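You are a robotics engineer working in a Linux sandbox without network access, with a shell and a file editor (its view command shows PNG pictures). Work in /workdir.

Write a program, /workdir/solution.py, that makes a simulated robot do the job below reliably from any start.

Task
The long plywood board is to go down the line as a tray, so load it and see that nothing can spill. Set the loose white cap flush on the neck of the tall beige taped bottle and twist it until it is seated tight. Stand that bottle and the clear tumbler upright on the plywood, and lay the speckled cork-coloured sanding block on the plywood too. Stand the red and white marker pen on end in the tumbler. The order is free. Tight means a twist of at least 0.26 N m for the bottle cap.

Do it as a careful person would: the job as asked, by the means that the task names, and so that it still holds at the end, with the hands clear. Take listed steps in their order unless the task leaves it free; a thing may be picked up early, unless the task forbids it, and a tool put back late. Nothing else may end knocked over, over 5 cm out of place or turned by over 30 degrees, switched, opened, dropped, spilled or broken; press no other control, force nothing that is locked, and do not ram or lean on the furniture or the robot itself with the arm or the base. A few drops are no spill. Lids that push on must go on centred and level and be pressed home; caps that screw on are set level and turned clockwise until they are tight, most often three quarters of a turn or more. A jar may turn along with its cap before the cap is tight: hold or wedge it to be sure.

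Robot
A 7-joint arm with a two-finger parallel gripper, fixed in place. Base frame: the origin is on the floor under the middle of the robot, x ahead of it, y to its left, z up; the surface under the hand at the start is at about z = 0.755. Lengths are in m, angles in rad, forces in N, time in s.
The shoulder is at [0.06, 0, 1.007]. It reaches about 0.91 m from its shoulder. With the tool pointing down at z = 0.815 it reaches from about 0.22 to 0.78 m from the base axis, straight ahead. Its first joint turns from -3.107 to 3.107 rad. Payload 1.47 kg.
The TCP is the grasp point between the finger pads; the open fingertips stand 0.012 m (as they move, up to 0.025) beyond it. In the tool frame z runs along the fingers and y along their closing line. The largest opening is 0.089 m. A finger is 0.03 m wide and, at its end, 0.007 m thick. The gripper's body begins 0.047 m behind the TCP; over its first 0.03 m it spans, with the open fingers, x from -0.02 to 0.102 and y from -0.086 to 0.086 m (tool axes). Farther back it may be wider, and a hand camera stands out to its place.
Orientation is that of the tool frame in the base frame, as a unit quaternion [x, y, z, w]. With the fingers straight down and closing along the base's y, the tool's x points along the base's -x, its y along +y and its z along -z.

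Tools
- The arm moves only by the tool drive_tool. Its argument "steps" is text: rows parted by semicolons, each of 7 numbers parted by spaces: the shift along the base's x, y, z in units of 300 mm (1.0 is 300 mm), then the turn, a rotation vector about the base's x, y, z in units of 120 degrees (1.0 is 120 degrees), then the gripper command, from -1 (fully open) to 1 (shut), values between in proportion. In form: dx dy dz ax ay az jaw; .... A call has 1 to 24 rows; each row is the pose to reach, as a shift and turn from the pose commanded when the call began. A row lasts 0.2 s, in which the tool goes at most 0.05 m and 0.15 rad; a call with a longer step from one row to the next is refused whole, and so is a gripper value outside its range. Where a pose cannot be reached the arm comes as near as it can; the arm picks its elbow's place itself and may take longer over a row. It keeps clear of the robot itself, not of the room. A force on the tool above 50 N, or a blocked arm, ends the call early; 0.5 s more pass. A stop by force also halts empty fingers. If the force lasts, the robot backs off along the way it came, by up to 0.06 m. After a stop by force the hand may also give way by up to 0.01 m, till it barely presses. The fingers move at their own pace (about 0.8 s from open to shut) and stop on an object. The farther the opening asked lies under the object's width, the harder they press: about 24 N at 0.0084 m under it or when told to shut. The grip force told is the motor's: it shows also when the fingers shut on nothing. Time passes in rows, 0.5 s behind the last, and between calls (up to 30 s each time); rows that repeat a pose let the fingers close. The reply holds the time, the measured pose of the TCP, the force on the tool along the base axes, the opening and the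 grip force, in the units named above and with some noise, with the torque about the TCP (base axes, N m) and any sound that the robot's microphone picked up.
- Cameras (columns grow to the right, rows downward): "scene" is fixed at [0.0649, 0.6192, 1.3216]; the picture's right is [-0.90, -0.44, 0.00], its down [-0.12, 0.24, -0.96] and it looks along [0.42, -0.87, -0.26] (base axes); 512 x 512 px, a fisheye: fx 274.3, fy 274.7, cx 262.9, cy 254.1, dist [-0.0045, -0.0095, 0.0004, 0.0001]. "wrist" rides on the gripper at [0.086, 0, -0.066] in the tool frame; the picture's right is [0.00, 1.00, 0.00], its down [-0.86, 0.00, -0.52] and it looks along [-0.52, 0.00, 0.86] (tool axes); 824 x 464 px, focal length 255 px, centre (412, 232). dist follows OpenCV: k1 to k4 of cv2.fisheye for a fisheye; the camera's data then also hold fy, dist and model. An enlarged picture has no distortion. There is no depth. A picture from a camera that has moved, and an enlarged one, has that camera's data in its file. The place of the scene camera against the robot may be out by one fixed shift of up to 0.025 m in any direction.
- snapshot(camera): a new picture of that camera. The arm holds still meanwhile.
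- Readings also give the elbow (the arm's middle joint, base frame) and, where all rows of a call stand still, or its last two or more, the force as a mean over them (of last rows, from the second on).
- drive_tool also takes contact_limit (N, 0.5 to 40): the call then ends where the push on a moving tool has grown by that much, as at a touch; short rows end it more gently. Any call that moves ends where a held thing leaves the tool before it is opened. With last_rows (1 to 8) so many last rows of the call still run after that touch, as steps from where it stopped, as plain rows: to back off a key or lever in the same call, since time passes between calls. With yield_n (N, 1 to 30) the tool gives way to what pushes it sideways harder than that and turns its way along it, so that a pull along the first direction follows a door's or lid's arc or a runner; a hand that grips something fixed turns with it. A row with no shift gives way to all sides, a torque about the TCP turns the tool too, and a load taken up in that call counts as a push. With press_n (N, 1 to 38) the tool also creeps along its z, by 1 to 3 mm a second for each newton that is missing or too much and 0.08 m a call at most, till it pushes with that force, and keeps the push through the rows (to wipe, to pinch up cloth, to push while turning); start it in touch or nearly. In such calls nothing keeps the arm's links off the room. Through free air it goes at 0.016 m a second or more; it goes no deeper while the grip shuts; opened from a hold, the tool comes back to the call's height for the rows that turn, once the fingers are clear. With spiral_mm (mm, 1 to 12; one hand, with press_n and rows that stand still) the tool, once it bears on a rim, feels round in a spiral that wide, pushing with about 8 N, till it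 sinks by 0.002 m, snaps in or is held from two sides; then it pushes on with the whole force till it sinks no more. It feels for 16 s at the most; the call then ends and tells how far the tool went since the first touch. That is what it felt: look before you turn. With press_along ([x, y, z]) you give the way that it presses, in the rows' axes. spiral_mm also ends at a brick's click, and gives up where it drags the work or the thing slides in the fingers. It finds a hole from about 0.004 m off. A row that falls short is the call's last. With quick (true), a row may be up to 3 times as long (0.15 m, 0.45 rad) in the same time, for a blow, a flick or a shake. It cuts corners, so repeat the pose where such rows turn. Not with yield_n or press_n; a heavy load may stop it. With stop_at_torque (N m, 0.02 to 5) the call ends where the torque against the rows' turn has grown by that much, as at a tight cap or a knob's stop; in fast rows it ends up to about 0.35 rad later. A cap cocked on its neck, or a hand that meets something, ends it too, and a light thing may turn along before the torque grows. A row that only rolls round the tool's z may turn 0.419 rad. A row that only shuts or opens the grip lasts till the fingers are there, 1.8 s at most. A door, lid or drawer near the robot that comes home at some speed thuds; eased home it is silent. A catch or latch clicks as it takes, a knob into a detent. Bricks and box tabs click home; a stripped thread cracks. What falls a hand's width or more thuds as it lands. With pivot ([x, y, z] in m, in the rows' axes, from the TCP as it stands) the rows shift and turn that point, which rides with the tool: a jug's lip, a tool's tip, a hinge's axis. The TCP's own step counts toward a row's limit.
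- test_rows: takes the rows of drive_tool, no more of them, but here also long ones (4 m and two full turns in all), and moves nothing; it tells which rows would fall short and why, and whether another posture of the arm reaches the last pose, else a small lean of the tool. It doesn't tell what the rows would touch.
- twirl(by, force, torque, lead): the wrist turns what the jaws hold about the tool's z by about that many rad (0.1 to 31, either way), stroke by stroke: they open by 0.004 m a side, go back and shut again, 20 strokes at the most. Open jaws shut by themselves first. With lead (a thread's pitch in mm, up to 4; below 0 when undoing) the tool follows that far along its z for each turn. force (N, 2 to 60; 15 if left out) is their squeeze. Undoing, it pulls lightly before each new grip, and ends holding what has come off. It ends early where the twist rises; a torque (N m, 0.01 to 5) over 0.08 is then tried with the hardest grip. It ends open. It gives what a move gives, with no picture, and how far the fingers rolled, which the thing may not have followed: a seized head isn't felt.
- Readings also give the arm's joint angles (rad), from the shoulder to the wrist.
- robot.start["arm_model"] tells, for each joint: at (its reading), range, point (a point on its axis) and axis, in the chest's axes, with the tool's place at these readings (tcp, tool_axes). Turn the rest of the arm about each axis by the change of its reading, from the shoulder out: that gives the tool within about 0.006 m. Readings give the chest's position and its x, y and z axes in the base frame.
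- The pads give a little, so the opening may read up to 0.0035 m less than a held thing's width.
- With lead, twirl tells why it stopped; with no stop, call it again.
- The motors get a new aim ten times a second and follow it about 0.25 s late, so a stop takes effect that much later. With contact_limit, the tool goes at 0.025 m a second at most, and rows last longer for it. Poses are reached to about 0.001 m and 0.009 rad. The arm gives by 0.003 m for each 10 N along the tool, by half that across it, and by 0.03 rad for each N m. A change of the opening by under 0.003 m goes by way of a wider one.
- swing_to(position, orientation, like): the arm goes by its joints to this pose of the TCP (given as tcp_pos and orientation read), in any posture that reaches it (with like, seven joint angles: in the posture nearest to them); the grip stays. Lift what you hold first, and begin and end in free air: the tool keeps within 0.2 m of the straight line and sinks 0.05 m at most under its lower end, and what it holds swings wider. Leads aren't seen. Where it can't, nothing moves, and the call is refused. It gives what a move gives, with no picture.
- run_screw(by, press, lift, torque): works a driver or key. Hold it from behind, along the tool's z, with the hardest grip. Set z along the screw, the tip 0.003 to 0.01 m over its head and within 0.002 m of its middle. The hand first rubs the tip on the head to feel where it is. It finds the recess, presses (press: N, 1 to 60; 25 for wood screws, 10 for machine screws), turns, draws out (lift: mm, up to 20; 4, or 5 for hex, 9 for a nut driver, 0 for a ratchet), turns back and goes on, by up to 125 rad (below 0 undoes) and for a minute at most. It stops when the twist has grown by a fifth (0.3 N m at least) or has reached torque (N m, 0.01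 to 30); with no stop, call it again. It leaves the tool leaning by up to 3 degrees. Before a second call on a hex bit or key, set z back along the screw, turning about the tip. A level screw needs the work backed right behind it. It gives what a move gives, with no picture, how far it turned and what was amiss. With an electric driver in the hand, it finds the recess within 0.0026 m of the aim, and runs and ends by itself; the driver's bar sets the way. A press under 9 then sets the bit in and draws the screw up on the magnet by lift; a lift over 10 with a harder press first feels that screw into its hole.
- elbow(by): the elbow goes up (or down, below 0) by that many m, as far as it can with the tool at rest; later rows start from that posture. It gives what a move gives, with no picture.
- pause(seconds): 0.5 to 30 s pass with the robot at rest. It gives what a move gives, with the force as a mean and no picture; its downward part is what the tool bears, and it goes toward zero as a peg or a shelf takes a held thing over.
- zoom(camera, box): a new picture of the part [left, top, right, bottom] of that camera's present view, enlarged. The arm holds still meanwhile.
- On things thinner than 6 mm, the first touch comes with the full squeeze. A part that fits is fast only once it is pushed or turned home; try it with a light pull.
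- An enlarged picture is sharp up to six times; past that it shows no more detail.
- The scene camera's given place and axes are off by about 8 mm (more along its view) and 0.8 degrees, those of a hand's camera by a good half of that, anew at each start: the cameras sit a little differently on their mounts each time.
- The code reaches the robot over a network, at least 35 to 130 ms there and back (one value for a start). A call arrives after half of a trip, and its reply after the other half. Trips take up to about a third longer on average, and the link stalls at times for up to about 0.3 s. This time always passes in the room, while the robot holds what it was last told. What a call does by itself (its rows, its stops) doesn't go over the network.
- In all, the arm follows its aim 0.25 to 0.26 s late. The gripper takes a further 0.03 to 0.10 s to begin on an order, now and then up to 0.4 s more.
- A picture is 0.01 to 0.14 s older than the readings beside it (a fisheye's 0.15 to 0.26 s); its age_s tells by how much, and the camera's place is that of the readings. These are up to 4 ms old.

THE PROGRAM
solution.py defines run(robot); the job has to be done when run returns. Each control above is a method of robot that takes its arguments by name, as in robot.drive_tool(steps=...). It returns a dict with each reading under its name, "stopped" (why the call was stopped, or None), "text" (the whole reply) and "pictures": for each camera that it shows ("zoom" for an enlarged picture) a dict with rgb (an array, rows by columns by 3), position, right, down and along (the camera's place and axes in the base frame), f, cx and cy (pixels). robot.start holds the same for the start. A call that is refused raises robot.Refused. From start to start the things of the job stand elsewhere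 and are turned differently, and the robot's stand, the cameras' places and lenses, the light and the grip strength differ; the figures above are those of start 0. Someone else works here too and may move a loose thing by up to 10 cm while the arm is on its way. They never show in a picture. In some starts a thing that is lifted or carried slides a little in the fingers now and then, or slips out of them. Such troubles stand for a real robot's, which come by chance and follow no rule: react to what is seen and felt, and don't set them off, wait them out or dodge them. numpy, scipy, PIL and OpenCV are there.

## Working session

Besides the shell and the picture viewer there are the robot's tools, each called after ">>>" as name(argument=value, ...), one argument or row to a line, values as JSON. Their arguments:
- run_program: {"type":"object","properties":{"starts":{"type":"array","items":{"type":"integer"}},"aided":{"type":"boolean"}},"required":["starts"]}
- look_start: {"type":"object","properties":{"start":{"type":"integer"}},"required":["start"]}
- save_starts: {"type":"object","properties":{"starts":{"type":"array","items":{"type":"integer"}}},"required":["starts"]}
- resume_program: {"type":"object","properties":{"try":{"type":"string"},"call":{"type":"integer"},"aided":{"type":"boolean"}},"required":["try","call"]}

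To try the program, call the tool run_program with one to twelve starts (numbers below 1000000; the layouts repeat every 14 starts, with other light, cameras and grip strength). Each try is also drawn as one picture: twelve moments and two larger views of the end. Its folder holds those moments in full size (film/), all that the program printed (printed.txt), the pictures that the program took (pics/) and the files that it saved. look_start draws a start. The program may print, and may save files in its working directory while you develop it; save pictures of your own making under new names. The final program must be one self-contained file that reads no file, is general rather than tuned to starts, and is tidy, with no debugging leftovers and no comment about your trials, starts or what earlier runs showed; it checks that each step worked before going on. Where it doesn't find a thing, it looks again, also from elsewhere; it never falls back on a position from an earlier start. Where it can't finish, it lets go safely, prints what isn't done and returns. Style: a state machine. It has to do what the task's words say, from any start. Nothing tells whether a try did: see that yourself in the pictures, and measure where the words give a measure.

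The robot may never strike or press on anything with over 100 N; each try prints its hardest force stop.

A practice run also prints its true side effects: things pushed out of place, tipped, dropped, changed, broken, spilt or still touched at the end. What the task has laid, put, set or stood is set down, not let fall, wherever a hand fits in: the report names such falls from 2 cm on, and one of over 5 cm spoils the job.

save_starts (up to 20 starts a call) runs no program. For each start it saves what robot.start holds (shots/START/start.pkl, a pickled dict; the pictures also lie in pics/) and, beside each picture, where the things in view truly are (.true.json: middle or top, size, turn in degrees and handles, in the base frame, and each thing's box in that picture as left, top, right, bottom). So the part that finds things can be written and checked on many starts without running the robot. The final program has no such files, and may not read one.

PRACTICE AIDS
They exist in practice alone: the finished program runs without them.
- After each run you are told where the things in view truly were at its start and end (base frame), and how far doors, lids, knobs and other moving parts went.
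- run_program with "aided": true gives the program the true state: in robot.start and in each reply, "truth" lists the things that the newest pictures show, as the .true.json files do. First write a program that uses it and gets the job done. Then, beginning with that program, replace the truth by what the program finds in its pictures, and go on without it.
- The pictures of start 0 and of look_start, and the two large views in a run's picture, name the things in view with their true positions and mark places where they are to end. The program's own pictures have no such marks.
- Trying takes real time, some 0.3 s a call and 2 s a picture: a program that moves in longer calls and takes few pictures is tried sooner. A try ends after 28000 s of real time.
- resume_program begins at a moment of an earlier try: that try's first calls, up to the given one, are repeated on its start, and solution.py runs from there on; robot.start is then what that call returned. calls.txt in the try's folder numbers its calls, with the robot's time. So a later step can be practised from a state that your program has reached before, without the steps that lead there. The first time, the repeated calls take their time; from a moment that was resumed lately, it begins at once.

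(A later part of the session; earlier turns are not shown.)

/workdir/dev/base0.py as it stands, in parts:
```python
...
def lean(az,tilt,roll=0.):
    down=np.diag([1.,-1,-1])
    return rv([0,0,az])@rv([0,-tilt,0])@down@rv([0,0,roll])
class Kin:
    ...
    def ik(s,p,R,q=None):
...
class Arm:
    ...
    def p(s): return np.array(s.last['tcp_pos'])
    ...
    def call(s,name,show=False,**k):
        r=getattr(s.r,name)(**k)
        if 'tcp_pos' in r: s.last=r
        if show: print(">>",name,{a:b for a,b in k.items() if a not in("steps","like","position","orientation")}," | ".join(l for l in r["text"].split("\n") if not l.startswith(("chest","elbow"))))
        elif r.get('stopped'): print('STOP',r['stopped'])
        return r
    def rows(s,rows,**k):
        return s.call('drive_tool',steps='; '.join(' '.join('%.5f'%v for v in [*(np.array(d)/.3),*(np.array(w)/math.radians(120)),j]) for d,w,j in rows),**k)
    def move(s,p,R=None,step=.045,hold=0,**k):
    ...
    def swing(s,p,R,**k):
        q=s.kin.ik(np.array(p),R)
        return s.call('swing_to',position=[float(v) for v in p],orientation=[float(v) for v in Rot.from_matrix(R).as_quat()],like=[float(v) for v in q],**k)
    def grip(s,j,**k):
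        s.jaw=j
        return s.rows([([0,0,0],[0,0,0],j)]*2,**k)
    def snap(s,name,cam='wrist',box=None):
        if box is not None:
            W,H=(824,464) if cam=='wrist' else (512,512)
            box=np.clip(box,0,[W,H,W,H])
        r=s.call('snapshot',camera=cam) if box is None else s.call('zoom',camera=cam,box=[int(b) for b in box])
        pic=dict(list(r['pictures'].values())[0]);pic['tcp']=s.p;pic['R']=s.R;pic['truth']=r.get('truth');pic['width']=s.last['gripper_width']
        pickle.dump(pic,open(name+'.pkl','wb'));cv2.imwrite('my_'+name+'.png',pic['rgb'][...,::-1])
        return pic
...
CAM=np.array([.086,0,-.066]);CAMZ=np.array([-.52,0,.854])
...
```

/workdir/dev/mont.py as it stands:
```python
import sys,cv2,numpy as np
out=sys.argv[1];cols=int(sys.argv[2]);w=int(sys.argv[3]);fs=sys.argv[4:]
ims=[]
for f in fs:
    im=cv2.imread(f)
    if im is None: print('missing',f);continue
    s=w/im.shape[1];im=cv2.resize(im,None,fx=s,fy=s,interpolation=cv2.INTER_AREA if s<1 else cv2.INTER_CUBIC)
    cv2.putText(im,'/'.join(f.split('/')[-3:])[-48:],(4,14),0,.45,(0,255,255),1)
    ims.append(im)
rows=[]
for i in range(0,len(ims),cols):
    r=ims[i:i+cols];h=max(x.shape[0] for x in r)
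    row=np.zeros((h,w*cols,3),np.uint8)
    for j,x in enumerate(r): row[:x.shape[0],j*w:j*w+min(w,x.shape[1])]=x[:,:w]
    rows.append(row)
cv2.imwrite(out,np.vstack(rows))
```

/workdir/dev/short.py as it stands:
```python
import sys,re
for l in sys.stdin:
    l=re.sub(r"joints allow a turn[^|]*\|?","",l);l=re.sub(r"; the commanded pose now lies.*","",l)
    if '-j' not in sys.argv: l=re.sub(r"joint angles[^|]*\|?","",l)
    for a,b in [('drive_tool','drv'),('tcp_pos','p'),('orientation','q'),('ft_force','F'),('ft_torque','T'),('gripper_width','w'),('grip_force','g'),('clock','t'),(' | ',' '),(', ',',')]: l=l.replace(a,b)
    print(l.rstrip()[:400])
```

```bash
cd /workdir; cat runs/008_start0/printed.txt | python3 dev/short.py | sed 's/.press_n.: 30,.stop_at_torque.: 0.5//;s/taped bottle//;s/bottle cap//'
```

```text
>> drv {} t: 72.6 p: [0.5164,0.1133,1.0203] q: [0.697,0.717,-0.001,-0.001] F: [-0.1,1.0,-0.3] mean force: [0.08,-0.11,0.6] T: [0.02,0.02,0.01] w: 0.0499 g: 0.1
>> drv {} t: 74.0 p: [0.5166,0.1133,1.0204] q: [0.698,0.716,-0.001,-0.001] F: [0.8,-0.6,0.3] mean force: [0.55,0.0,0.25] T: [-0.04,-0.04,-0.03] w: 0.0324 g: 23.9
>> pause {'seconds': 1} t: 76.3 p: [0.5163,0.1132,1.0406] q: [0.697,0.717,-0.001,-0.001] F: [-0.4,-0.6,-4.8] mean force: [0.11,0.06,-5.46] T: [0.0,0.02,0.03] w: 0.0324 g: 23.5
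>> drv {'contact_limit': 4} t: 79.8 p: [0.551,0.27,1.0124] q: [0.696,0.718,0.001,0.0] F: [-0.3,0.1,-4.3] T: [0.02,0.01,0.02] w: 0.0324 g: 23.8   stopped in row 7: the force on the tool changed by as much as was asked
>> drv {} t: 81.2 p: [0.5505,0.2698,1.0125] q: [0.696,0.718,0.001,0.0] F: [-0.2,-0.4,-0.5] mean force: [0.1,0.12,-0.84] T: [0.0,0.0,0.01] w: 0.0504 g: 0.1
>> drv {} t: 82.7 p: [0.5506,0.2698,1.0125] q: [0.696,0.718,0.001,0.0] F: [0.5,-0.1,0.0] mean force: [0.24,-0.02,0.1] T: [-0.01,-0.03,-0.01] w: 0.0324 g: 23.7
{'': (75.0,0,[0.551,0.271,0.874]),'': (40.0,0,[0.551,0.271,0.996])}
>> drv {'press_n': 30} t: 85.0 p: [0.553,0.2714,1.0121] q: [0.695,0.719,0.011,0.002] F: [-2.8,-2.5,29.9] mean force: [-2.63,-1.91,22.84] T: [-0.21,0.36,0.04] w: 0.0324 g: 24.6
>> drv {} t: 87.2 p: [0.5507,0.2719,1.0117] q: [0.76,0.65,0.005,-0.001] F: [-2.3,0.6,31.1] mean force: [-1.46,-0.5,29.73] T: [-0.02,0.13,0.18] w: 0.0321 g: 24.0
{'': (69.0,0,[0.551,0.273,0.873]),'': (30.0,0,[0.551,0.273,0.996])}
>> drv {} t: 89.5 p: [0.5521,0.2693,1.0118] q: [0.823,0.568,0.006,0.0] F: [2.0,2.4,29.9] mean force: [1.52,1.39,30.41] T: [-0.01,0.03,0.13] w: 0.0321 g: 23.7
{'': (58.0,0,[0.553,0.271,0.874]),'': (19.0,0,[0.553,0.271,0.996])}
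>> drv {} t: 91.8 p: [0.5518,0.2678,1.0114] q: [0.875,0.483,0.002,-0.001] F: [1.5,-2.2,29.1] mean force: [1.16,-1.64,30.59] T: [-0.03,-0.01,0.2] w: 0.0321 g: 23.9
{'': (47.0,0,[0.553,0.269,0.873]),'': (8.0,0,[0.553,0.269,0.996])}
>> drv {} t: 94.2 p: [0.5496,0.27,1.0114] q: [0.92,0.391,-0.001,-0.004] F: [-0.4,-3.0,30.7] mean force: [-1.31,-2.59,30.25] T: [-0.15,-0.13,0.06] w: 0.0321 g: 24.0
{'': (35.0,0,[0.55,0.27,0.874]),'': (-4.0,0,[0.55,0.271,0.996])}
>> drv {} t: 96.5 p: [0.5488,0.2719,1.0115] q: [0.955,0.297,-0.001,-0.006] F: [-3.1,0.1,30.1] mean force: [-2.82,-0.16,30.18] T: [0.0,0.03,0.04] w: 0.0321 g: 23.9
{'': (24.0,0,[0.549,0.273,0.874]),'': (-15.0,0,[0.55,0.273,0.996])}
>> drv {} t: 98.8 p: [0.5515,0.2715,1.011] q: [0.979,0.203,0.003,-0.007] F: [-1.5,3.4,29.8] mean force: [-1.55,2.75,30.19] T: [0.27,0.06,0.02] w: 0.0321 g: 23.8
{'': (13.0,1,[0.552,0.274,0.874]),'': (-26.0,1,[0.553,0.272,0.996])}
>> drv {} t: 101.2 p: [0.5514,0.2704,1.011] q: [0.994,0.105,0.005,-0.002] F: [0.6,3.2,29.5] mean force: [0.19,3.12,30.24] T: [0.18,-0.11,0.05] w: 0.0321 g: 24.2
{'': (2.0,1,[0.554,0.273,0.874]),'': (-37.0,1,[0.553,0.271,0.996])}
>> drv {} t: 103.5 p: [0.5511,0.2671,1.0111] q: [1.0,0.002,0.001,-0.006] F: [2.1,1.5,30.1] mean force: [1.98,1.36,30.18] T: [0.04,-0.21,0.04] w: 0.0321 g: 24.5
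{'': (-9.0,2,[0.555,0.27,0.874]),'': (-49.0,2,[0.553,0.267,0.996])}
>> drv {} t: 105.8 p: [0.5516,0.2685,1.011] q: [0.995,-0.098,-0.002,-0.001] F: [3.1,0.7,30.2] mean force: [2.76,-0.3,29.63] T: [-0.06,-0.28,0.05] w: 0.0321 g: 23.8
{'': (-21.0,1,[0.556,0.268,0.874]),'': (-60.0,1,[0.553,0.268,0.996])}
>> drv {} t: 108.1 p: [0.5502,0.269,1.0109] q: [0.98,-0.199,-0.002,0.0] F: [2.2,-2.4,29.4] mean force: [1.79,-2.38,30.33] T: [-0.27,-0.08,0.06] w: 0.0321 g: 24.3
{'': (-32.0,2,[0.554,0.266,0.874]),'': (-72.0,1,[0.551,0.268,0.996])}
>> drv {} t: 110.4 p: [0.5499,0.2686,1.0107] q: [0.956,-0.293,-0.004,-0.004] F: [1.0,-2.2,30.4] mean force: [0.21,-3.02,30.09] T: [-0.27,0.07,0.06] w: 0.0325 g: 24.1
{'': (-44.0,1,[0.552,0.265,0.874]),'': (-83.0,1,[0.551,0.268,0.996])}
>> drv {} t: 112.8 p: [0.5493,0.2703,1.0103] q: [0.922,-0.387,-0.003,-0.003] F: [-1.7,-2.6,29.6] mean force: [-1.33,-2.46,30.22] T: [-0.2,0.26,0.04] w: 0.0325 g: 24.1
{'': (-55.0,2,[0.55,0.266,0.874]),'': (-94.0,2,[0.55,0.27,0.996])}
>> pause {'seconds': 1} t: 114.5 p: [0.5498,0.2704,1.0102] q: [0.922,-0.388,-0.004,-0.003] F: [-1.7,-2.3,30.0] mean force: [-1.22,-2.47,29.37] T: [-0.15,0.24,-0.07] w: 0.0325 g: 23.3
>> drv {} t: 116.1 p: [0.5505,0.2708,1.01] q: [0.922,-0.388,-0.005,-0.001] F: [0.5,0.5,-0.4] mean force: [0.24,0.12,0.09] T: [0.03,0.03,0.01] w: 0.0503 g: 0.1
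{'': (-54.0,0,[0.549,0.262,0.873]),'': (-94.0,0,[0.549,0.262,0.996])}
```

```bash
cd /workdir; cat > dev/e6.py <<'EOF'
J=lambda w:1-2*w/.0888
Z=[0,0,0]
def yaws(a):
    r=a.call('snapshot',camera='wrist')
    t={t['name']:t for t in r['truth']}
    b,c=t['taped bottle'],t['bottle cap']
    return 'bottle %d tilt %d rel %d'%(b['yaw'],b['tilt'],(c['yaw']-b['yaw']+180)%360-180)
def sample(a,n=4):
    F=[];T=[]
    for i in range(n):
        r=a.call('pause',seconds=.5);F.append(r['mean force']);T.append(r['ft_torque'])
    F=np.mean(F,0);sd=np.std(T,0);T=np.mean(T,0);h=.265
    c=np.array([-h*F[0]-T[1],T[0]-h*F[1]])/(F[2]+5.5)
    print('   p',a.p,'F',F.round(1),'T',T.round(2),'sd',sd.round(2),'cop',(c*1000).round())
    return F,T,c
def test(a,N):
    a.grip(J(.05));a.grip(1)
    p0=a.p
    print(yaws(a),p0)
    r=a.rows([(Z,Z,1)]*10,press_n=N)
    for k in range(4):
        F,T,c=sample(a,3)
        if np.linalg.norm(c)<.005:break
        a.rows([([*(-c*.04),0],Z,1)]*2)
    for k in range(3):
        r=a.rows([(Z,[0,0,-.04*i],1) for i in range(1,4)],stop_at_torque=.5)
        print('  twist',r['ft_torque'],yaws(a));sample(a)
    a.grip(J(.05));print(yaws(a),a.p)
    a.move([*a.p[:2],p0[2]],hold=1)
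def carry(a,xy,z,R):
    a.grip(1)
    a.move([*a.p[:2],1.07]);a.move([*xy,1.07],R);a.move([*xy,z+.265+.01],R,hold=1)
    a.rows([([0,0,-.003*i],Z,1) for i in range(1,12)],contact_limit=4)
def run(robot):
    a=Arm(robot)
    a.jaw=J(.05)
    for k in range(2):
        a.rows([([0,0,0],[0,0,.4*i],a.jaw) for i in range(1,6)])
    R=lean(1.6,0)
    a.move([.517,.113,1.02],R,hold=2)
    print('STEEL');test(a,38)
    carry(a,[.55,.27],.747,R)
    print('BELT');test(a,38)
    carry(a,[.142,.501],.785,R)
    print('BLOCK');test(a,38)
    a.move(a.p+[0,0,.06])
EOF
cat dev/base0.py dev/e6.py > solution.py
```

```text
(no output)
```

>>> resume_program(
  try="007_start0",
  call=46,
  aided=true,
)

```text
start 0: the program crashed; ended at 181 s after 98 calls; force stops 0; side effects: none; picture: runs/009_start0/film.png
truly, at the start (base frame, m): taped bottle middle [0.515, 0.113, 0.881], turned -154.0 degrees; sanding block middle [0.142, 0.501, 0.77], turned 143.0 degrees; long plywood offcut middle [0.619, 0.521, 0.75], turned -123.0 degrees; tumbler middle [0.281, 0.231, 0.801], turned 92.0 degrees
truly, at the end (base frame, m): taped bottle middle [0.545, 0.266, 0.873], turned 64.0 degrees; sanding block middle [0.142, 0.501, 0.77], turned 143.0 degrees; long plywood offcut middle [0.619, 0.521, 0.75], turned -123.0 degrees; tumbler middle [0.281, 0.231, 0.801], turned 92.0 degrees; marker pen middle [0.063, 0.612, 0.764], turned 95.0 degrees; shoe hammer middle [0.019, 0.469, 0.767], turned 139.0 degrees; ink pad middle [0.224, 0.378, 0.763], turned 135.0 degrees; lasting tack middle [-0.171, 0.629, 0.761], turned 73.0 degrees; tack dish middle [-0.18, 0.66, 0.767], turned 135.0 degrees
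truly, parts that move: pliers handle turns from 0 (shut) to 30 (open) degrees: 0 at the start, 0 to 0 on the way, 0 at the end
0.5191 0.1145 1.0189] F [-3.9 -0.8 36.7] T [-0.09  0.35  0.04] sd [0.02 0.01 0.04] cop [17.  3.]
   p [0.5182 0.1142 1.0188] F [-4.1 -1.  36.7] T [-0.09  0.31  0.04] sd [0.03 0.02 0.01] cop [18.  4.]
  twist [-0.1, 0.12, 0.26] bottle 71 tilt 0 rel -35
   p [0.5172 0.1141 1.0146] F [-0.  -0.1 30.3] T [0.02 0.21 0.15] sd [0.08 0.01 0.08] cop [-6.  2.]
  twist [0.0, 0.2, 0.23] bottle 65 tilt 0 rel -35
   p [0.5177 0.1148 1.0142] F [-0.4  0.6 30.1] T [-0.02  0.18  0.19] sd [0.02 0.02 0.02] cop [-2. -5.]
  twist [-0.02, 0.16, 0.28] bottle 59 tilt 0 rel -36
   p [0.518  0.1141 1.0139] F [-0.2 -0.9 30.1] T [-0.03  0.18  0.23] sd [0.02 0.03 0.02] cop [-4.  6.]
bottle 58 tilt 0 rel -35 [0.5187 0.1144 1.0135]
STOP stopped in row 11: the force on the tool changed by as much as was asked; the commanded pose now lies on the row's line, as far along as the tool got
BELT
bottle 78 tilt 0 rel -35 [0.55   0.2702 0.9912]
   p [0.5533 0.273  0.9899] F [-4.9 -2.3 37.3] T [0.09 0.7  0.07] sd [0.01 0.   0.03] cop [14. 16.]
   p [0.5532 0.2729 0.9899] F [-4.8 -2.3 37.2] T [0.1  0.72 0.06] sd [0.01 0.02 0.  ] cop [13. 17.]
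   p [0.5524 0.2719 0.9897] F [-4.6 -2.3 37.3] T [0.17 0.67 0.05] sd [0.01 0.01 0.02] cop [13. 18.]
   p [0.5522 0.271  0.9897] F [-4.7 -2.2 37.4] T [0.2  0.59 0.02] sd [0.01 0.02 0.02] cop [15. 18.]
  twist [0.05, 0.42, 0.2] bottle 72 tilt 0 rel -35
   p [0.5505 0.2718 0.9892] F [-4.7 -0.9 35.7] T [0.12 0.45 0.05] sd [0.03 0.02 0.  ] cop [19.  9.]
  twist [0.05, 0.41, 0.15] bottle 66 tilt 0 rel -36
   p [0.5506 0.2738 0.9885] F [-4.3  1.4 35. ] T [0.18 0.39 0.04] sd [0.09 0.04 0.03] cop [19. -5.]
  twist [0.2, 0.03, 0.15] bottle 58 tilt 0 rel -35
   p [0.5523 0.2737 0.9886] F [-1.4  3.  33.6] T [0.22 0.06 0.04] sd [0.01 0.01 0.03] cop [  8. -15.]
bottle 58 tilt 0 rel -35 [0.5531 0.2738 0.988 ]
STOP stopped in row 3: the held thing left the tool; the commanded pose is now the measured one
BLOCK
Traceback (most recent call last):
  File "solution.py", line 130, in run
    print('BLOCK');test(a,38)
                   ~~~~^^^^^^
  File "solution.py", line 104, in test
    print(yaws(a),p0)
          ~~~~^^^
  File "solution.py", line 91, in yaws
    b,c=t['taped bottle'],t['bottle cap']
                          ~^^^^^^^^^^^^^^
KeyError: 'bottle cap'
```

```bash
cd /workdir; head -8 runs/009_start0/printed.txt; ls runs/009_start0/pics runs/009_start0/film | tr '\n' ' '; cd runs/009_start0/pics; python3 - <<'EOF'
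import cv2,glob,numpy as np,json
fs=sorted(glob.glob('*_wrist.png'))
ims=[]
for f in fs:
    im=cv2.resize(cv2.imread(f)[170:400,300:530],None,fx=1.3,fy=1.3);j=json.load(open(f[:-3]+'json'))
    cv2.putText(im,f[:3]+' z=%.4f'%(j['position'][2]-.066),(3,14),0,.5,(0,255,255),1);ims.append(im)
while len(ims)%6: ims.append(ims[0]*0)
cv2.imwrite('/workdir/pics/a.png',np.vstack([np.hstack(ims[i:i+6]) for i in range(0,len(ims),6)]))
EOF
```

```text
STEEL
bottle 75 tilt 0 rel -35 [0.5167 0.1137 1.0199]
   p [0.5206 0.1146 1.0193] F [-4.2 -0.6 37.9] T [-0.04  0.35  0.01] sd [0.03 0.02 0.02] cop [17.  2.]
   p [0.5197 0.1145 1.0191] F [-4.3 -0.8 36.8] T [-0.11  0.39  0.02] sd [0.02 0.01 0.01] cop [17.  3.]
   p [0.5191 0.1145 1.0189] F [-3.9 -0.8 36.7] T [-0.09  0.35  0.04] sd [0.02 0.01 0.04] cop [17.  3.]
   p [0.5182 0.1142 1.0188] F [-4.1 -1.  36.7] T [-0.09  0.31  0.04] sd [0.03 0.02 0.01] cop [18.  4.]
  twist [-0.1, 0.12, 0.26] bottle 71 tilt 0 rel -35
   p [0.5172 0.1141 1.0146] F [-0.  -0.1 30.3] T [0.02 0.21 0.15] sd [0.08 0.01 0.08] cop [-6.  2.]
runs/009_start0/film: 00_66s.png 01_78s.png 02_83s.png 03_94s.png 04_100s.png 05_111s.png 06_118s.png 07_133s.png 08_141s.png 09_157s.png 10_167s.png 11_181s.png  runs/009_start0/pics: 067_wrist.json 067_wrist.png 090_wrist.json 090_wrist.png 097_wrist.json 097_wrist.png 104_wrist.json 104_wrist.png 111_wrist.json 111_wrist.png 122_wrist.json 122_wrist.png 144_wrist.json 144_wrist.png 150_wrist.json 150_wrist.png 157_wrist.json 157_wrist.png 164_wrist.json 164_wrist.png 174_wrist.json 174_wrist.png 
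```

View /workdir/pics/a.png

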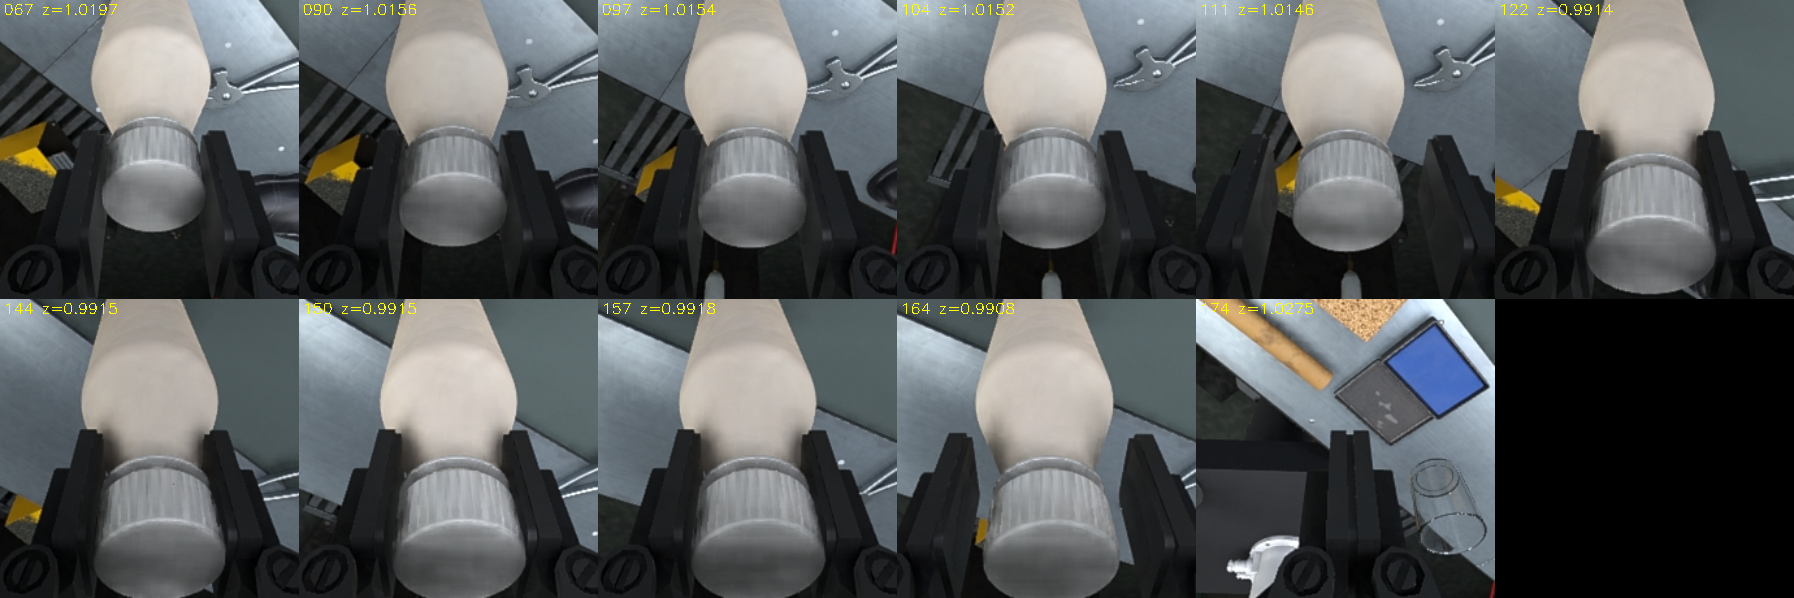

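```bash
cd /workdir; cat > dev/e6.py <<'EOF'
J=lambda w:1-2*w/.0888
Z=[0,0,0]
def yaws(a):
    r=a.call('snapshot',camera='wrist')
    t={t['name']:t for t in r['truth']}
    b,c=t['taped bottle'],t['bottle cap']
    return 'bottle %d tilt %d rel %d'%(b['yaw'],b['tilt'],(c['yaw']-b['yaw']+180)%360-180)
def press(a,N):
    p0=a.p;R0=a.R;F=np.zeros(3);T=F
    for k,goal in enumerate([N/3,2*N/3,N,N,N,N,N]):
        d=(p0-a.p)+.0003*F;d[2]=-(goal-F[2])*.0006
        rad=p0[:2]-[.06,0];rad/=np.linalg.norm(rad)
        d[:2]+=rad*d[2]*.15
        w=np.cross(a.R[:,2],R0[:,2])
        r=a.rows([(d/2,w/2,1),(d,w,1),(d,w,1),(d,w,1)])
        F=np.array(r['mean force']);T=np.array(r['ft_torque']);h=.265
        c=np.array([-h*F[0]-T[1],T[0]-h*F[1]])/(F[2]+5.5)
        if k>=2 and np.linalg.norm(c)<.005 and abs(F[2]-N)<2:break
    print('   k',k,'dp',((a.p-p0)*1000).round(1),'F',F.round(1),'T',T.round(2),'cop',(c*1000).round())
def unload(a):
    for k in range(3):
        F=np.array(a.last['ft_force'])
        if abs(F[2])<2:break
        d=np.array([0,0,F[2]*.0006]);rad=a.p[:2]-[.06,0];d[:2]=rad/np.linalg.norm(rad)*d[2]*.15
        a.rows([(d/2,Z,1),(d,Z,1)])
def test(a,N,z,R):
    for lim in (.25,.3,.35,.4,.5):
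        a.grip(J(.05))
        t=[t for t in a.call('snapshot',camera='wrist')['truth'] if t['name']=='bottle cap'][0]
        a.move([*t['centre'][:2],z],R,hold=1);a.grip(1)
        press(a,N)
        r=a.rows([(Z,[0,0,-.04*i],1) for i in range(1,7)],stop_at_torque=lim)
        print('  twist',lim,'STOP' if r['stopped'] else 'none',r['ft_force'],r['ft_torque'],a.p,yaws(a))
        unload(a)
        if not r['stopped']:break
    a.grip(J(.05));a.move([*a.p[:2],z],R,hold=1)
def carry(a,xy,z,R):
    a.grip(1)
    a.move([*a.p[:2],1.07]);a.move([*xy,1.07],R);a.move([*xy,z+.265+.01],R,hold=1)
    a.rows([([0,0,-.003*i],Z,1) for i in range(1,12)],contact_limit=4);print(a.p)
def run(robot):
    a=Arm(robot)
    a.jaw=J(.05)
    for k in range(2):
        a.rows([([0,0,0],[0,0,.4*i],a.jaw) for i in range(1,6)])
    R=lean(1.6,0)
    a.move([.517,.113,1.025],R,hold=2)
    print('STEEL');test(a,28,1.025,R)
    carry(a,[.55,.27],.752,R)
    print('BELT');test(a,28,1.017,R)
    carry(a,[.142,.501],.79,R)
    print('BLOCK');test(a,28,1.055,R)
    a.move(a.p+[0,0,.06])
EOF
cat dev/base0.py dev/e6.py > solution.py; sed -i "s/elif r.get('stopped'): print('STOP',r\['stopped'\])/elif r.get('stopped') or 'sound' in r['text']: print('STOP',r['stopped'],[l for l in r['text'].split('\\\\n') if 'sound' in l])/" dev/base0.py; cat dev/base0.py dev/e6.py > solution.py; grep -n STOP solution.py
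```

```text
47:        elif r.get('stopped') or 'sound' in r['text']: print('STOP',r['stopped'],[l for l in r['text'].split('\n') if 'sound' in l])
118:        print('  twist',lim,'STOP' if r['stopped'] else 'none',r['ft_force'],r['ft_torque'],a.p,yaws(a))
```

>>> resume_program(
  try="007_start0",
  call=46,
  aided=true,
)

```text
start 0: the program ran to its end; ended at 198 s after 109 calls; force stops 0; side effects: none; picture: runs/010_start0/film.png
truly, at the start (base frame, m): taped bottle middle [0.515, 0.113, 0.881], turned -154.0 degrees; sanding block middle [0.142, 0.501, 0.77], turned 143.0 degrees; long plywood offcut middle [0.619, 0.521, 0.75], turned -123.0 degrees; tumbler middle [0.281, 0.231, 0.801], turned 92.0 degrees
truly, at the end (base frame, m): taped bottle middle [0.141, 0.503, 0.911], turned 31.0 degrees; sanding block middle [0.142, 0.501, 0.77], turned 143.0 degrees; long plywood offcut middle [0.619, 0.521, 0.75], turned -123.0 degrees; tumbler middle [0.281, 0.231, 0.801], turned 92.0 degrees; marker pen middle [0.063, 0.612, 0.764], turned 95.0 degrees; bottle cap middle [0.141, 0.503, 1.033], turned -12.0 degrees; shoe hammer middle [0.019, 0.469, 0.767], turned 139.0 degrees; ink pad middle [0.224, 0.378, 0.763], turned 135.0 degrees; rubber stamp middle [-0.052, 0.689, 0.794], turned 140.0 degrees
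truly, parts that move: pliers handle turns from 0 (shut) to 30 (open) degrees: 0 at the start, 0 to 0 on the way, 0 at the end
STEEL
   k 3 dp [ 0.1 -0.1 -0.4] F [-0.2  0.1 27.1] T [-0.03 -0.03  0.01] cop [ 3. -2.]
STOP stopped in row 4: the torque grew by the amount asked; the commanded pose is now the measured one []
  twist 0.25 STOP [-0.1, -1.0, 0.9] [-0.02, 0.05, -0.03] [0.5175 0.1143 1.0245] bottle 69 tilt 0 rel -35
   k 6 dp [-0.1  0.  -0.5] F [-1.7 -0.4 27.3] T [ 0.04 -0.07  0.04] cop [16.  5.]
  twist 0.3 none [0.8, -0.1, 27.2] [-0.06, -0.02, 0.24] [0.5187 0.1151 1.0243] bottle 56 tilt 0 rel -35
STOP stopped in row 5: the force on the tool changed by as much as was asked; the commanded pose now lies on the row's line, as far along as the tool got []
[0.5503 0.2687 1.0174]
BELT
   k 6 dp [-0.2  0.2 -0.4] F [ 0.2 -0.8 28.4] T [ 0.06 -0.11  0.08] cop [2. 8.]
STOP stopped in row 3: the torque grew by the amount asked; the commanded pose is now the measured one []
  twist 0.25 STOP [-0.3, -1.0, 0.7] [-0.02, 0.05, -0.01] [0.5506 0.269  1.0171] bottle 56 tilt 0 rel -39
   k 6 dp [ 0.3  0.2 -0.2] F [ 0.  -0.9 28.5] T [-0.12 -0.03  0.06] cop [1. 4.]
STOP stopped in row 3: the torque grew by the amount asked; the commanded pose is now the measured one []
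  twist 0.3 STOP [-0.2, -0.2, 0.3] [0.0, -0.02, 0.01] [0.5504 0.2695 1.0166] bottle 56 tilt 0 rel -41
   k 3 dp [-0.1  0.1 -0.2] F [-0.1 -0.4 26.7] T [-0.08  0.12  0.  ] cop [-3.  1.]
STOP stopped in row 3: the torque grew by the amount asked; the commanded pose is now the measured one []
  twist 0.35 STOP [0.6, 0.5, 0.5] [-0.01, 0.04, -0.02] [0.549  0.2693 1.0165] bottle 56 tilt 0 rel -42
   k 5 dp [ 0.3  0.  -0.2] F [-0.1 -0.6 28.5] T [-0.07 -0.11  0.1 ] cop [4. 2.]
  twist 0.4 none [-0.1, 0.4, 27.5] [0.05, -0.03, 0.37] [0.5483 0.2697 1.016 ] bottle 45 tilt 0 rel -43
STOP stopped in row 6: the force on the tool changed by as much as was asked; the commanded pose now lies on the row's line, as far along as the tool got []
[0.1415 0.5024 1.055 ]
BLOCK
   k 3 dp [ 0.5  0.2 -0.6] F [ 0.1  0.2 27.8] T [ 0.1  -0.06 -0.02] cop [1. 2.]
  twist 0.25 none [0.0, -0.6, 27.8] [-0.07, 0.0, 0.17] [0.1408 0.5039 1.0539] bottle 32 tilt 0 rel -44
```

```bash
cd /workdir
cat > dev/e7.py <<'EOF'
def campose(c,az,elev):
    R=lean(az,elev+math.radians(31.3))
    return np.array(c)-R@CAM,R
def run(robot):
    a=Arm(robot)
    d=math.radians
    truth={}
    pic=dict(robot.start['pictures']['wrist']);pic['truth']=robot.start['truth'];pickle.dump(pic,open('v_start.pkl','wb'))
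    views=[(-15,.45,1.28,0,5),(5,.62,1.2,0,-28),(30,.45,1.28,0,5),(30,.33,1.25,0,35),(55,.62,1.2,0,-28),(75,.45,1.28,0,5),(45,.5,1.22,-80,0),(15,.5,1.22,80,0)]
    for i,(az,r,z,yaw,e) in enumerate(views):
        p,R=campose([.06+r*math.cos(d(az)),r*math.sin(d(az)),z],d(az+yaw),d(e))
        try: a.swing(p,R)
        except Exception as ex: print(i,ex);continue
        pic=a.snap('v%d'%i)
        for t in pic['truth']: truth[t['name']]=t
    for nm,half in [('marker pen',70),('sanding block',70),('tumbler',60),('bottle cap',45),('taped bottle',60)]:
        if nm not in truth: print('no',nm);continue
        X=np.array([*truth[nm]['centre'][:2],truth[nm]['foot_top_z'][1]])
        az=math.atan2(X[1],X[0]-.06)
        for yaw in (0,-1.,1.,-1.6):
            p,R=campose([X[0],X[1],1.19],az+yaw,0)
            q=a.kin.ik(p,R)
            if q is None or q[3]>2.65: continue
            try: a.swing(p,R)
            except Exception as ex: print(nm,yaw,ex);continue
            pic=a.snap('c_'+nm.split()[-1],box=[412-half,232-half,412+half,232+half])
            for t in pic['truth']: truth[t['name']]=t
            break
    pickle.dump(truth,open('truth.pkl','wb'))
EOF
sed -i "s/;cv2.imwrite('my_'+name+'.png',pic\['rgb'\]\[...,::-1\])//" dev/base0.py; cat dev/base0.py dev/e7.py > solution.py
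```

```text
(no output)
```

>>> run_program(
  starts=[0,1,2,3,4,5,6],
  aided=true,
)

```text
start 0: the program ran to its end; ended at 34 s after 26 calls; force stops 0; side effects: none; picture: runs/011_start0/film.png
truly, at the start (base frame, m): taped bottle middle [0.515, 0.113, 0.881], turned -154.0 degrees; sanding block middle [0.142, 0.501, 0.77], turned 143.0 degrees; long plywood offcut middle [0.619, 0.521, 0.75], turned -123.0 degrees; tumbler middle [0.281, 0.231, 0.801], turned 92.0 degrees
truly, at the end (base frame, m): taped bottle middle [0.515, 0.113, 0.881], turned -154.0 degrees; sanding block middle [0.142, 0.501, 0.77], turned 143.0 degrees; long plywood offcut middle [0.619, 0.521, 0.75], turned -123.0 degrees; tumbler middle [0.281, 0.231, 0.801], turned 92.0 degrees; marker pen middle [0.063, 0.612, 0.764], turned 95.0 degrees; bottle cap middle [0.386, 0.18, 0.763], turned 135.0 degrees; pliers handle middle [0.648, 0.009, 0.76], turned to 0.0 degrees (shut 0.0, open 30.0); lasting pliers middle [0.67, 0.015, 0.76], turned -162.0 degrees
truly, parts that move: pliers handle turns from 0 (shut) to 30 (open) degrees: 0 at the start, 0 to 0 on the way, 0 at the end

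start 1: the program ran to its end; ended at 30 s after 26 calls; force stops 0; side effects: none; picture: runs/011_start1/film.png
truly, at the start (base frame, m): taped bottle middle [0.525, 0.03, 0.881], turned -51.0 degrees; sanding block middle [0.219, 0.495, 0.77], turned 143.0 degrees; long plywood offcut middle [0.431, 0.529, 0.75], turned -128.0 degrees; tumbler middle [0.407, 0.244, 0.801], turned 130.0 degrees; marker pen middle [0.117, 0.619, 0.764], turned 147.0 degrees
truly, at the end (base frame, m): taped bottle middle [0.525, 0.03, 0.881], turned -51.0 degrees; sanding block middle [0.219, 0.495, 0.77], turned 143.0 degrees; long plywood offcut middle [0.431, 0.529, 0.75], turned -128.0 degrees; tumbler middle [0.407, 0.244, 0.801], turned 130.0 degrees; marker pen middle [0.117, 0.619, 0.764], turned 147.0 degrees; bottle cap middle [0.463, 0.173, 0.763], turned 135.0 degrees; pliers handle middle [0.719, 0.009, 0.76], turned to 0.0 degrees (shut 0.0, open 30.0); lasting pliers middle [0.741, 0.015, 0.76], turned -162.0 degrees
truly, parts that move: pliers handle turns from 0 (shut) to 30 (open) degrees: 0 at the start, 0 to 0 on the way, 0 at the end

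start 2: the program ran to its end; ended at 31 s after 26 calls; force stops 0; side effects: none; picture: runs/011_start2/film.png
truly, at the start (base frame, m): taped bottle middle [0.549, 0.277, 0.881], turned -88.0 degrees; sanding block middle [0.255, 0.558, 0.77], turned 139.0 degrees; long plywood offcut middle [0.578, 0.619, 0.75], turned -117.0 degrees; tumbler middle [0.371, 0.283, 0.801], turned -141.0 degrees; marker pen middle [0.153, 0.653, 0.764], turned 147.0 degrees
truly, at the end (base frame, m): taped bottle middle [0.549, 0.277, 0.881], turned -88.0 degrees; sanding block middle [0.255, 0.558, 0.77], turned 139.0 degrees; long plywood offcut middle [0.578, 0.619, 0.75], turned -117.0 degrees; tumbler middle [0.371, 0.283, 0.801], turned -141.0 degrees; marker pen middle [0.153, 0.653, 0.764], turned 147.0 degrees; bottle cap middle [0.499, 0.208, 0.763], turned 135.0 degrees; ink pad middle [0.337, 0.406, 0.763], turned 135.0 degrees; pliers handle middle [0.719, 0.08, 0.76], turned to 0.0 degrees (shut 0.0, open 30.0); lasting pliers middle [0.741, 0.086, 0.76], turned -162.0 degrees
truly, parts that move: pliers handle turns from 0 (shut) to 30 (open) degrees: 0 at the start, 0 to 0 on the way, 0 at the end

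start 3: the program ran to its end; ended at 29 s after 26 calls; force stops 0; side effects: none; picture: runs/011_start3/film.png
truly, at the start (base frame, m): taped bottle middle [0.374, -0.358, 0.881], turned 32.0 degrees; sanding block middle [0.48, 0.138, 0.77], turned 89.0 degrees; long plywood offcut middle [0.832, 0.008, 0.75], turned -165.0 degrees; tumbler middle [0.427, -0.158, 0.801], turned -48.0 degrees; marker pen middle [0.47, 0.311, 0.764], turned 102.0 degrees
truly, at the end (base frame, m): taped bottle middle [0.374, -0.358, 0.881], turned 32.0 degrees; sanding block middle [0.48, 0.138, 0.77], turned 89.0 degrees; long plywood offcut middle [0.832, 0.008, 0.75], turned -165.0 degrees; tumbler middle [0.427, -0.158, 0.801], turned -48.0 degrees; marker pen middle [0.47, 0.311, 0.764], turned 102.0 degrees; bottle cap middle [0.4, -0.249, 0.763], turned 90.0 degrees; pliers handle middle [0.465, -0.502, 0.76], turned to 0.0 degrees (shut 0.0, open 30.0); lasting pliers middle [0.485, -0.513, 0.76], turned 153.0 degrees
truly, parts that move: pliers handle turns from 0 (shut) to 30 (open) degrees: 0 at the start, 0 to 0 on the way, 0 at the end

start 4: the program ran to its end; ended at 32 s after 26 calls; force stops 0; side effects: none; picture: runs/011_start4/film.png
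truly, at the start (base frame, m): taped bottle middle [0.526, 0.106, 0.881], turned -14.0 degrees; sanding block middle [0.201, 0.443, 0.77], turned 143.0 degrees; long plywood offcut middle [0.351, 0.547, 0.75], turned -139.0 degrees; tumbler middle [0.388, 0.203, 0.801], turned -126.0 degrees; marker pen middle [0.098, 0.566, 0.764], turned 147.0 degrees; bottle cap middle [0.445, 0.121, 0.763], turned 135.0 degrees
truly, at the end (base frame, m): taped bottle middle [0.526, 0.106, 0.881], turned -14.0 degrees; sanding block middle [0.201, 0.443, 0.77], turned 143.0 degrees; long plywood offcut middle [0.351, 0.547, 0.75], turned -139.0 degrees; tumbler middle [0.388, 0.203, 0.801], turned -126.0 degrees; marker pen middle [0.098, 0.566, 0.764], turned 147.0 degrees; bottle cap middle [0.445, 0.121, 0.763], turned 135.0 degrees; pliers handle middle [0.648, 0.009, 0.76], turned to 0.0 degrees (shut 0.0, open 30.0); lasting pliers middle [0.67, 0.015, 0.76], turned -162.0 degrees; ink pad middle [0.282, 0.319, 0.763], turned 135.0 degrees
truly, parts that move: pliers handle turns from 0 (shut) to 30 (open) degrees: 0 at the start, 0 to 0 on the way, 0 at the end

start 5: the program ran to its end; ended at 31 s after 26 calls; force stops 0; side effects: none; picture: runs/011_start5/film.png
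truly, at the start (base frame, m): taped bottle middle [0.274, -0.277, 0.881], turned -68.0 degrees; sanding block middle [0.355, 0.21, 0.77], turned 98.0 degrees; long plywood offcut middle [0.754, -0.039, 0.75], turned -171.0 degrees; tumbler middle [0.359, -0.073, 0.801], turned -167.0 degrees; marker pen middle [0.37, 0.37, 0.764], turned 102.0 degrees
truly, at the end (base frame, m): taped bottle middle [0.274, -0.277, 0.881], turned -68.0 degrees; sanding block middle [0.355, 0.21, 0.77], turned 98.0 degrees; long plywood offcut middle [0.754, -0.039, 0.75], turned -171.0 degrees; tumbler middle [0.359, -0.073, 0.801], turned -167.0 degrees; marker pen middle [0.37, 0.37, 0.764], turned 102.0 degrees; bottle cap middle [0.3, -0.19, 0.763], turned 90.0 degrees; pliers handle middle [0.365, -0.501, 0.76], turned to 0.0 degrees (shut 0.0, open 30.0); lasting pliers middle [0.385, -0.513, 0.76], turned 153.0 degrees
truly, parts that move: pliers handle turns from 0 (shut) to 30 (open) degrees: 0 at the start, 0 to 0 on the way, 0 at the end

start 6: the program ran to its end; ended at 34 s after 26 calls; force stops 0; side effects: none; picture: runs/011_start6/film.png
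truly, at the start (base frame, m): taped bottle middle [0.499, 0.023, 0.881], turned -126.0 degrees; sanding block middle [0.174, 0.47, 0.77], turned 143.0 degrees; long plywood offcut middle [0.622, 0.556, 0.75], turned -148.0 degrees; tumbler middle [0.379, 0.072, 0.801], turned -149.0 degrees; marker pen middle [0.071, 0.593, 0.764], turned 147.0 degrees; bottle cap middle [0.418, 0.148, 0.763], turned 135.0 degrees
truly, at the end (base frame, m): taped bottle middle [0.499, 0.023, 0.881], turned -126.0 degrees; sanding block middle [0.174, 0.47, 0.77], turned 143.0 degrees; long plywood offcut middle [0.622, 0.556, 0.75], turned -148.0 degrees; tumbler middle [0.379, 0.072, 0.801], turned -149.0 degrees; marker pen middle [0.071, 0.593, 0.764], turned 147.0 degrees; bottle cap middle [0.418, 0.148, 0.763], turned 135.0 degrees; pliers handle middle [0.648, 0.009, 0.76], turned to 0.0 degrees (shut 0.0, open 30.0); lasting pliers middle [0.67, 0.015, 0.76], turned -162.0 degrees
truly, parts that move: pliers handle turns from 0 (shut) to 30 (open) degrees: 0 at the start, 0 to 0 on the way, 0 at the end
```

>>> run_program(
  starts=[7,8,9,10,11,12,13],
  aided=true,
)

```text
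start 7: the program ran to its end; ended at 33 s after 26 calls; force stops 0; side effects: none; picture: runs/012_start7/film.png
truly, at the start (base frame, m): taped bottle middle [0.309, -0.316, 0.881], turned -2.0 degrees; sanding block middle [0.355, 0.146, 0.77], turned 98.0 degrees; long plywood offcut middle [0.765, 0.061, 0.75], turned -13.0 degrees; tumbler middle [0.244, -0.119, 0.801], turned -6.0 degrees; marker pen middle [0.379, 0.299, 0.764], turned -126.0 degrees
truly, at the end (base frame, m): taped bottle middle [0.309, -0.316, 0.881], turned -2.0 degrees; sanding block middle [0.355, 0.146, 0.77], turned 98.0 degrees; long plywood offcut middle [0.765, 0.061, 0.75], turned -13.0 degrees; tumbler middle [0.244, -0.119, 0.801], turned -6.0 degrees; marker pen middle [0.379, 0.299, 0.764], turned -126.0 degrees; bottle cap middle [0.3, -0.254, 0.763], turned 90.0 degrees; pliers handle middle [0.365, -0.501, 0.76], turned to 0.0 degrees (shut 0.0, open 30.0); lasting pliers middle [0.385, -0.513, 0.76], turned 153.0 degrees; ink pad middle [0.325, 0.001, 0.763], turned 90.0 degrees
truly, parts that move: pliers handle turns from 0 (shut) to 30 (open) degrees: 0 at the start, 0 to 0 on the way, 0 at the end

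start 8: the program ran to its end; ended at 36 s after 26 calls; force stops 0; side effects: none; picture: runs/012_start8/film.png
truly, at the start (base frame, m): taped bottle middle [0.521, 0.145, 0.881], turned -129.0 degrees; sanding block middle [0.171, 0.472, 0.77], turned 143.0 degrees; long plywood offcut middle [0.474, 0.714, 0.75], turned 71.0 degrees; tumbler middle [0.293, 0.18, 0.801], turned -20.0 degrees; ink pad middle [0.253, 0.349, 0.763], turned 135.0 degrees; bottle cap middle [0.415, 0.151, 0.763], turned 135.0 degrees
truly, at the end (base frame, m): taped bottle middle [0.521, 0.145, 0.881], turned -129.0 degrees; sanding block middle [0.171, 0.472, 0.77], turned 143.0 degrees; long plywood offcut middle [0.474, 0.714, 0.75], turned 71.0 degrees; tumbler middle [0.293, 0.18, 0.801], turned -20.0 degrees; marker pen middle [0.069, 0.596, 0.764], turned 147.0 degrees; bottle cap middle [0.415, 0.151, 0.763], turned 135.0 degrees; pliers handle middle [0.613, 0.045, 0.76], turned to 0.0 degrees (shut 0.0, open 30.0); lasting pliers middle [0.635, 0.05, 0.76], turned -162.0 degrees
truly, parts that move: pliers handle turns from 0 (shut) to 30 (open) degrees: 0 at the start, 0 to 0 on the way, 0 at the end

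start 9: the program ran to its end; ended at 30 s after 26 calls; force stops 0; side effects: none; picture: runs/012_start9/film.png
truly, at the start (base frame, m): taped bottle middle [0.516, 0.112, 0.881], turned -45.0 degrees; sanding block middle [0.235, 0.479, 0.77], turned 143.0 degrees; long plywood offcut middle [0.493, 0.552, 0.75], turned -115.0 degrees; tumbler middle [0.368, 0.203, 0.801], turned 1.0 degrees; marker pen middle [0.132, 0.603, 0.764], turned 147.0 degrees; ink pad middle [0.316, 0.356, 0.763], turned 135.0 degrees; bottle cap middle [0.479, 0.158, 0.763], turned 135.0 degrees
truly, at the end (base frame, m): taped bottle middle [0.516, 0.112, 0.881], turned -45.0 degrees; sanding block middle [0.235, 0.479, 0.77], turned 143.0 degrees; long plywood offcut middle [0.493, 0.552, 0.75], turned -115.0 degrees; tumbler middle [0.368, 0.203, 0.801], turned 1.0 degrees; marker pen middle [0.132, 0.603, 0.764], turned 147.0 degrees; bottle cap middle [0.479, 0.158, 0.763], turned 135.0 degrees; pliers handle middle [0.683, 0.045, 0.76], turned to 0.0 degrees (shut 0.0, open 30.0); lasting pliers middle [0.706, 0.05, 0.76], turned -162.0 degrees; ink pad middle [0.316, 0.356, 0.763], turned 135.0 degrees
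truly, parts that move: pliers handle turns from 0 (shut) to 30 (open) degrees: 0 at the start, 0 to 0 on the way, 0 at the end

start 10: the program ran to its end; ended at 32 s after 26 calls; force stops 0; side effects: none; picture: runs/012_start10/film.png
truly, at the start (base frame, m): taped bottle middle [0.411, -0.268, 0.881], turned -68.0 degrees; sanding block middle [0.523, 0.392, 0.77], turned -101.0 degrees; long plywood offcut middle [0.683, 0.208, 0.75], turned -180.0 degrees; tumbler middle [0.533, 0.089, 0.801], turned -91.0 degrees; marker pen middle [0.52, 0.549, 0.764], turned 102.0 degrees
truly, at the end (base frame, m): taped bottle middle [0.411, -0.268, 0.881], turned -68.0 degrees; sanding block middle [0.523, 0.392, 0.77], turned -101.0 degrees; long plywood offcut middle [0.683, 0.208, 0.75], turned -180.0 degrees; tumbler middle [0.533, 0.089, 0.801], turned -91.0 degrees; marker pen middle [0.52, 0.549, 0.764], turned 102.0 degrees; pliers handle middle [0.515, -0.401, 0.76], turned to 0.0 degrees (shut 0.0, open 30.0); lasting pliers middle [0.535, -0.413, 0.76], turned 153.0 degrees; bottle cap middle [0.45, -0.011, 0.763], turned 90.0 degrees
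truly, parts that move: pliers handle turns from 0 (shut) to 30 (open) degrees: 0 at the start, 0 to 0 on the way, 0 at the end

start 11: the program ran to its end; ended at 33 s after 26 calls; force stops 0; side effects: none; picture: runs/012_start11/film.png
truly, at the start (base frame, m): taped bottle middle [0.374, -0.237, 0.881], turned 138.0 degrees; sanding block middle [0.387, 0.221, 0.77], turned -82.0 degrees; long plywood offcut middle [0.746, 0.097, 0.75], turned 179.0 degrees; tumbler middle [0.228, -0.069, 0.801], turned 5.0 degrees; marker pen middle [0.397, 0.377, 0.764], turned 94.0 degrees
truly, at the end (base frame, m): taped bottle middle [0.374, -0.237, 0.881], turned 138.0 degrees; sanding block middle [0.387, 0.221, 0.77], turned -82.0 degrees; long plywood offcut middle [0.746, 0.097, 0.75], turned 179.0 degrees; tumbler middle [0.228, -0.069, 0.801], turned 5.0 degrees; marker pen middle [0.397, 0.377, 0.764], turned 94.0 degrees; bottle cap middle [0.3, -0.174, 0.763], turned 90.0 degrees; pliers handle middle [0.365, -0.401, 0.76], turned to 0.0 degrees (shut 0.0, open 30.0); lasting pliers middle [0.385, -0.413, 0.76], turned 153.0 degrees; ink pad middle [0.325, 0.081, 0.763], turned 90.0 degrees
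truly, parts that move: pliers handle turns from 0 (shut) to 30 (open) degrees: 0 at the start, 0 to 0 on the way, 0 at the end

start 12: the program ran to its end; ended at 32 s after 26 calls; force stops 0; side effects: none; picture: runs/012_start12/film.png
truly, at the start (base frame, m): taped bottle middle [0.324, -0.368, 0.881], turned -29.0 degrees; sanding block middle [0.355, 0.183, 0.77], turned 98.0 degrees; long plywood offcut middle [0.741, 0.022, 0.75], turned 163.0 degrees; tumbler middle [0.223, -0.128, 0.801], turned -169.0 degrees; marker pen middle [0.37, 0.343, 0.764], turned 102.0 degrees; ink pad middle [0.325, 0.038, 0.763], turned 90.0 degrees
truly, at the end (base frame, m): taped bottle middle [0.324, -0.368, 0.881], turned -29.0 degrees; sanding block middle [0.355, 0.183, 0.77], turned 98.0 degrees; long plywood offcut middle [0.741, 0.022, 0.75], turned 163.0 degrees; tumbler middle [0.223, -0.128, 0.801], turned -169.0 degrees; marker pen middle [0.37, 0.343, 0.764], turned 102.0 degrees; bottle cap middle [0.3, -0.217, 0.763], turned 90.0 degrees; pliers handle middle [0.365, -0.501, 0.76], turned to 0.0 degrees (shut 0.0, open 30.0); lasting pliers middle [0.385, -0.513, 0.76], turned 153.0 degrees
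truly, parts that move: pliers handle turns from 0 (shut) to 30 (open) degrees: 0 at the start, 0 to 0 on the way, 0 at the end

start 13: the program ran to its end; ended at 29 s after 26 calls; force stops 0; side effects: none; picture: runs/012_start13/film.png
truly, at the start (base frame, m): taped bottle middle [0.468, 0.064, 0.881], turned -50.0 degrees; sanding block middle [0.189, 0.455, 0.77], turned 143.0 degrees; long plywood offcut middle [0.593, 0.469, 0.75], turned 54.0 degrees; tumbler middle [0.424, 0.24, 0.801], turned -23.0 degrees; marker pen middle [0.086, 0.578, 0.764], turned 147.0 degrees; shoe hammer middle [0.066, 0.422, 0.767], turned 139.0 degrees
truly, at the end (base frame, m): taped bottle middle [0.468, 0.064, 0.881], turned -50.0 degrees; sanding block middle [0.189, 0.455, 0.77], turned 143.0 degrees; long plywood offcut middle [0.593, 0.469, 0.75], turned 54.0 degrees; tumbler middle [0.424, 0.24, 0.801], turned -23.0 degrees; marker pen middle [0.086, 0.578, 0.764], turned 147.0 degrees; bottle cap middle [0.433, 0.133, 0.763], turned 135.0 degrees; pliers handle middle [0.648, 0.009, 0.76], turned to 0.0 degrees (shut 0.0, open 30.0); lasting pliers middle [0.67, 0.015, 0.76], turned -162.0 degrees
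truly, parts that move: pliers handle turns from 0 (shut) to 30 (open) degrees: 0 at the start, 0 to 0 on the way, 0 at the end
```

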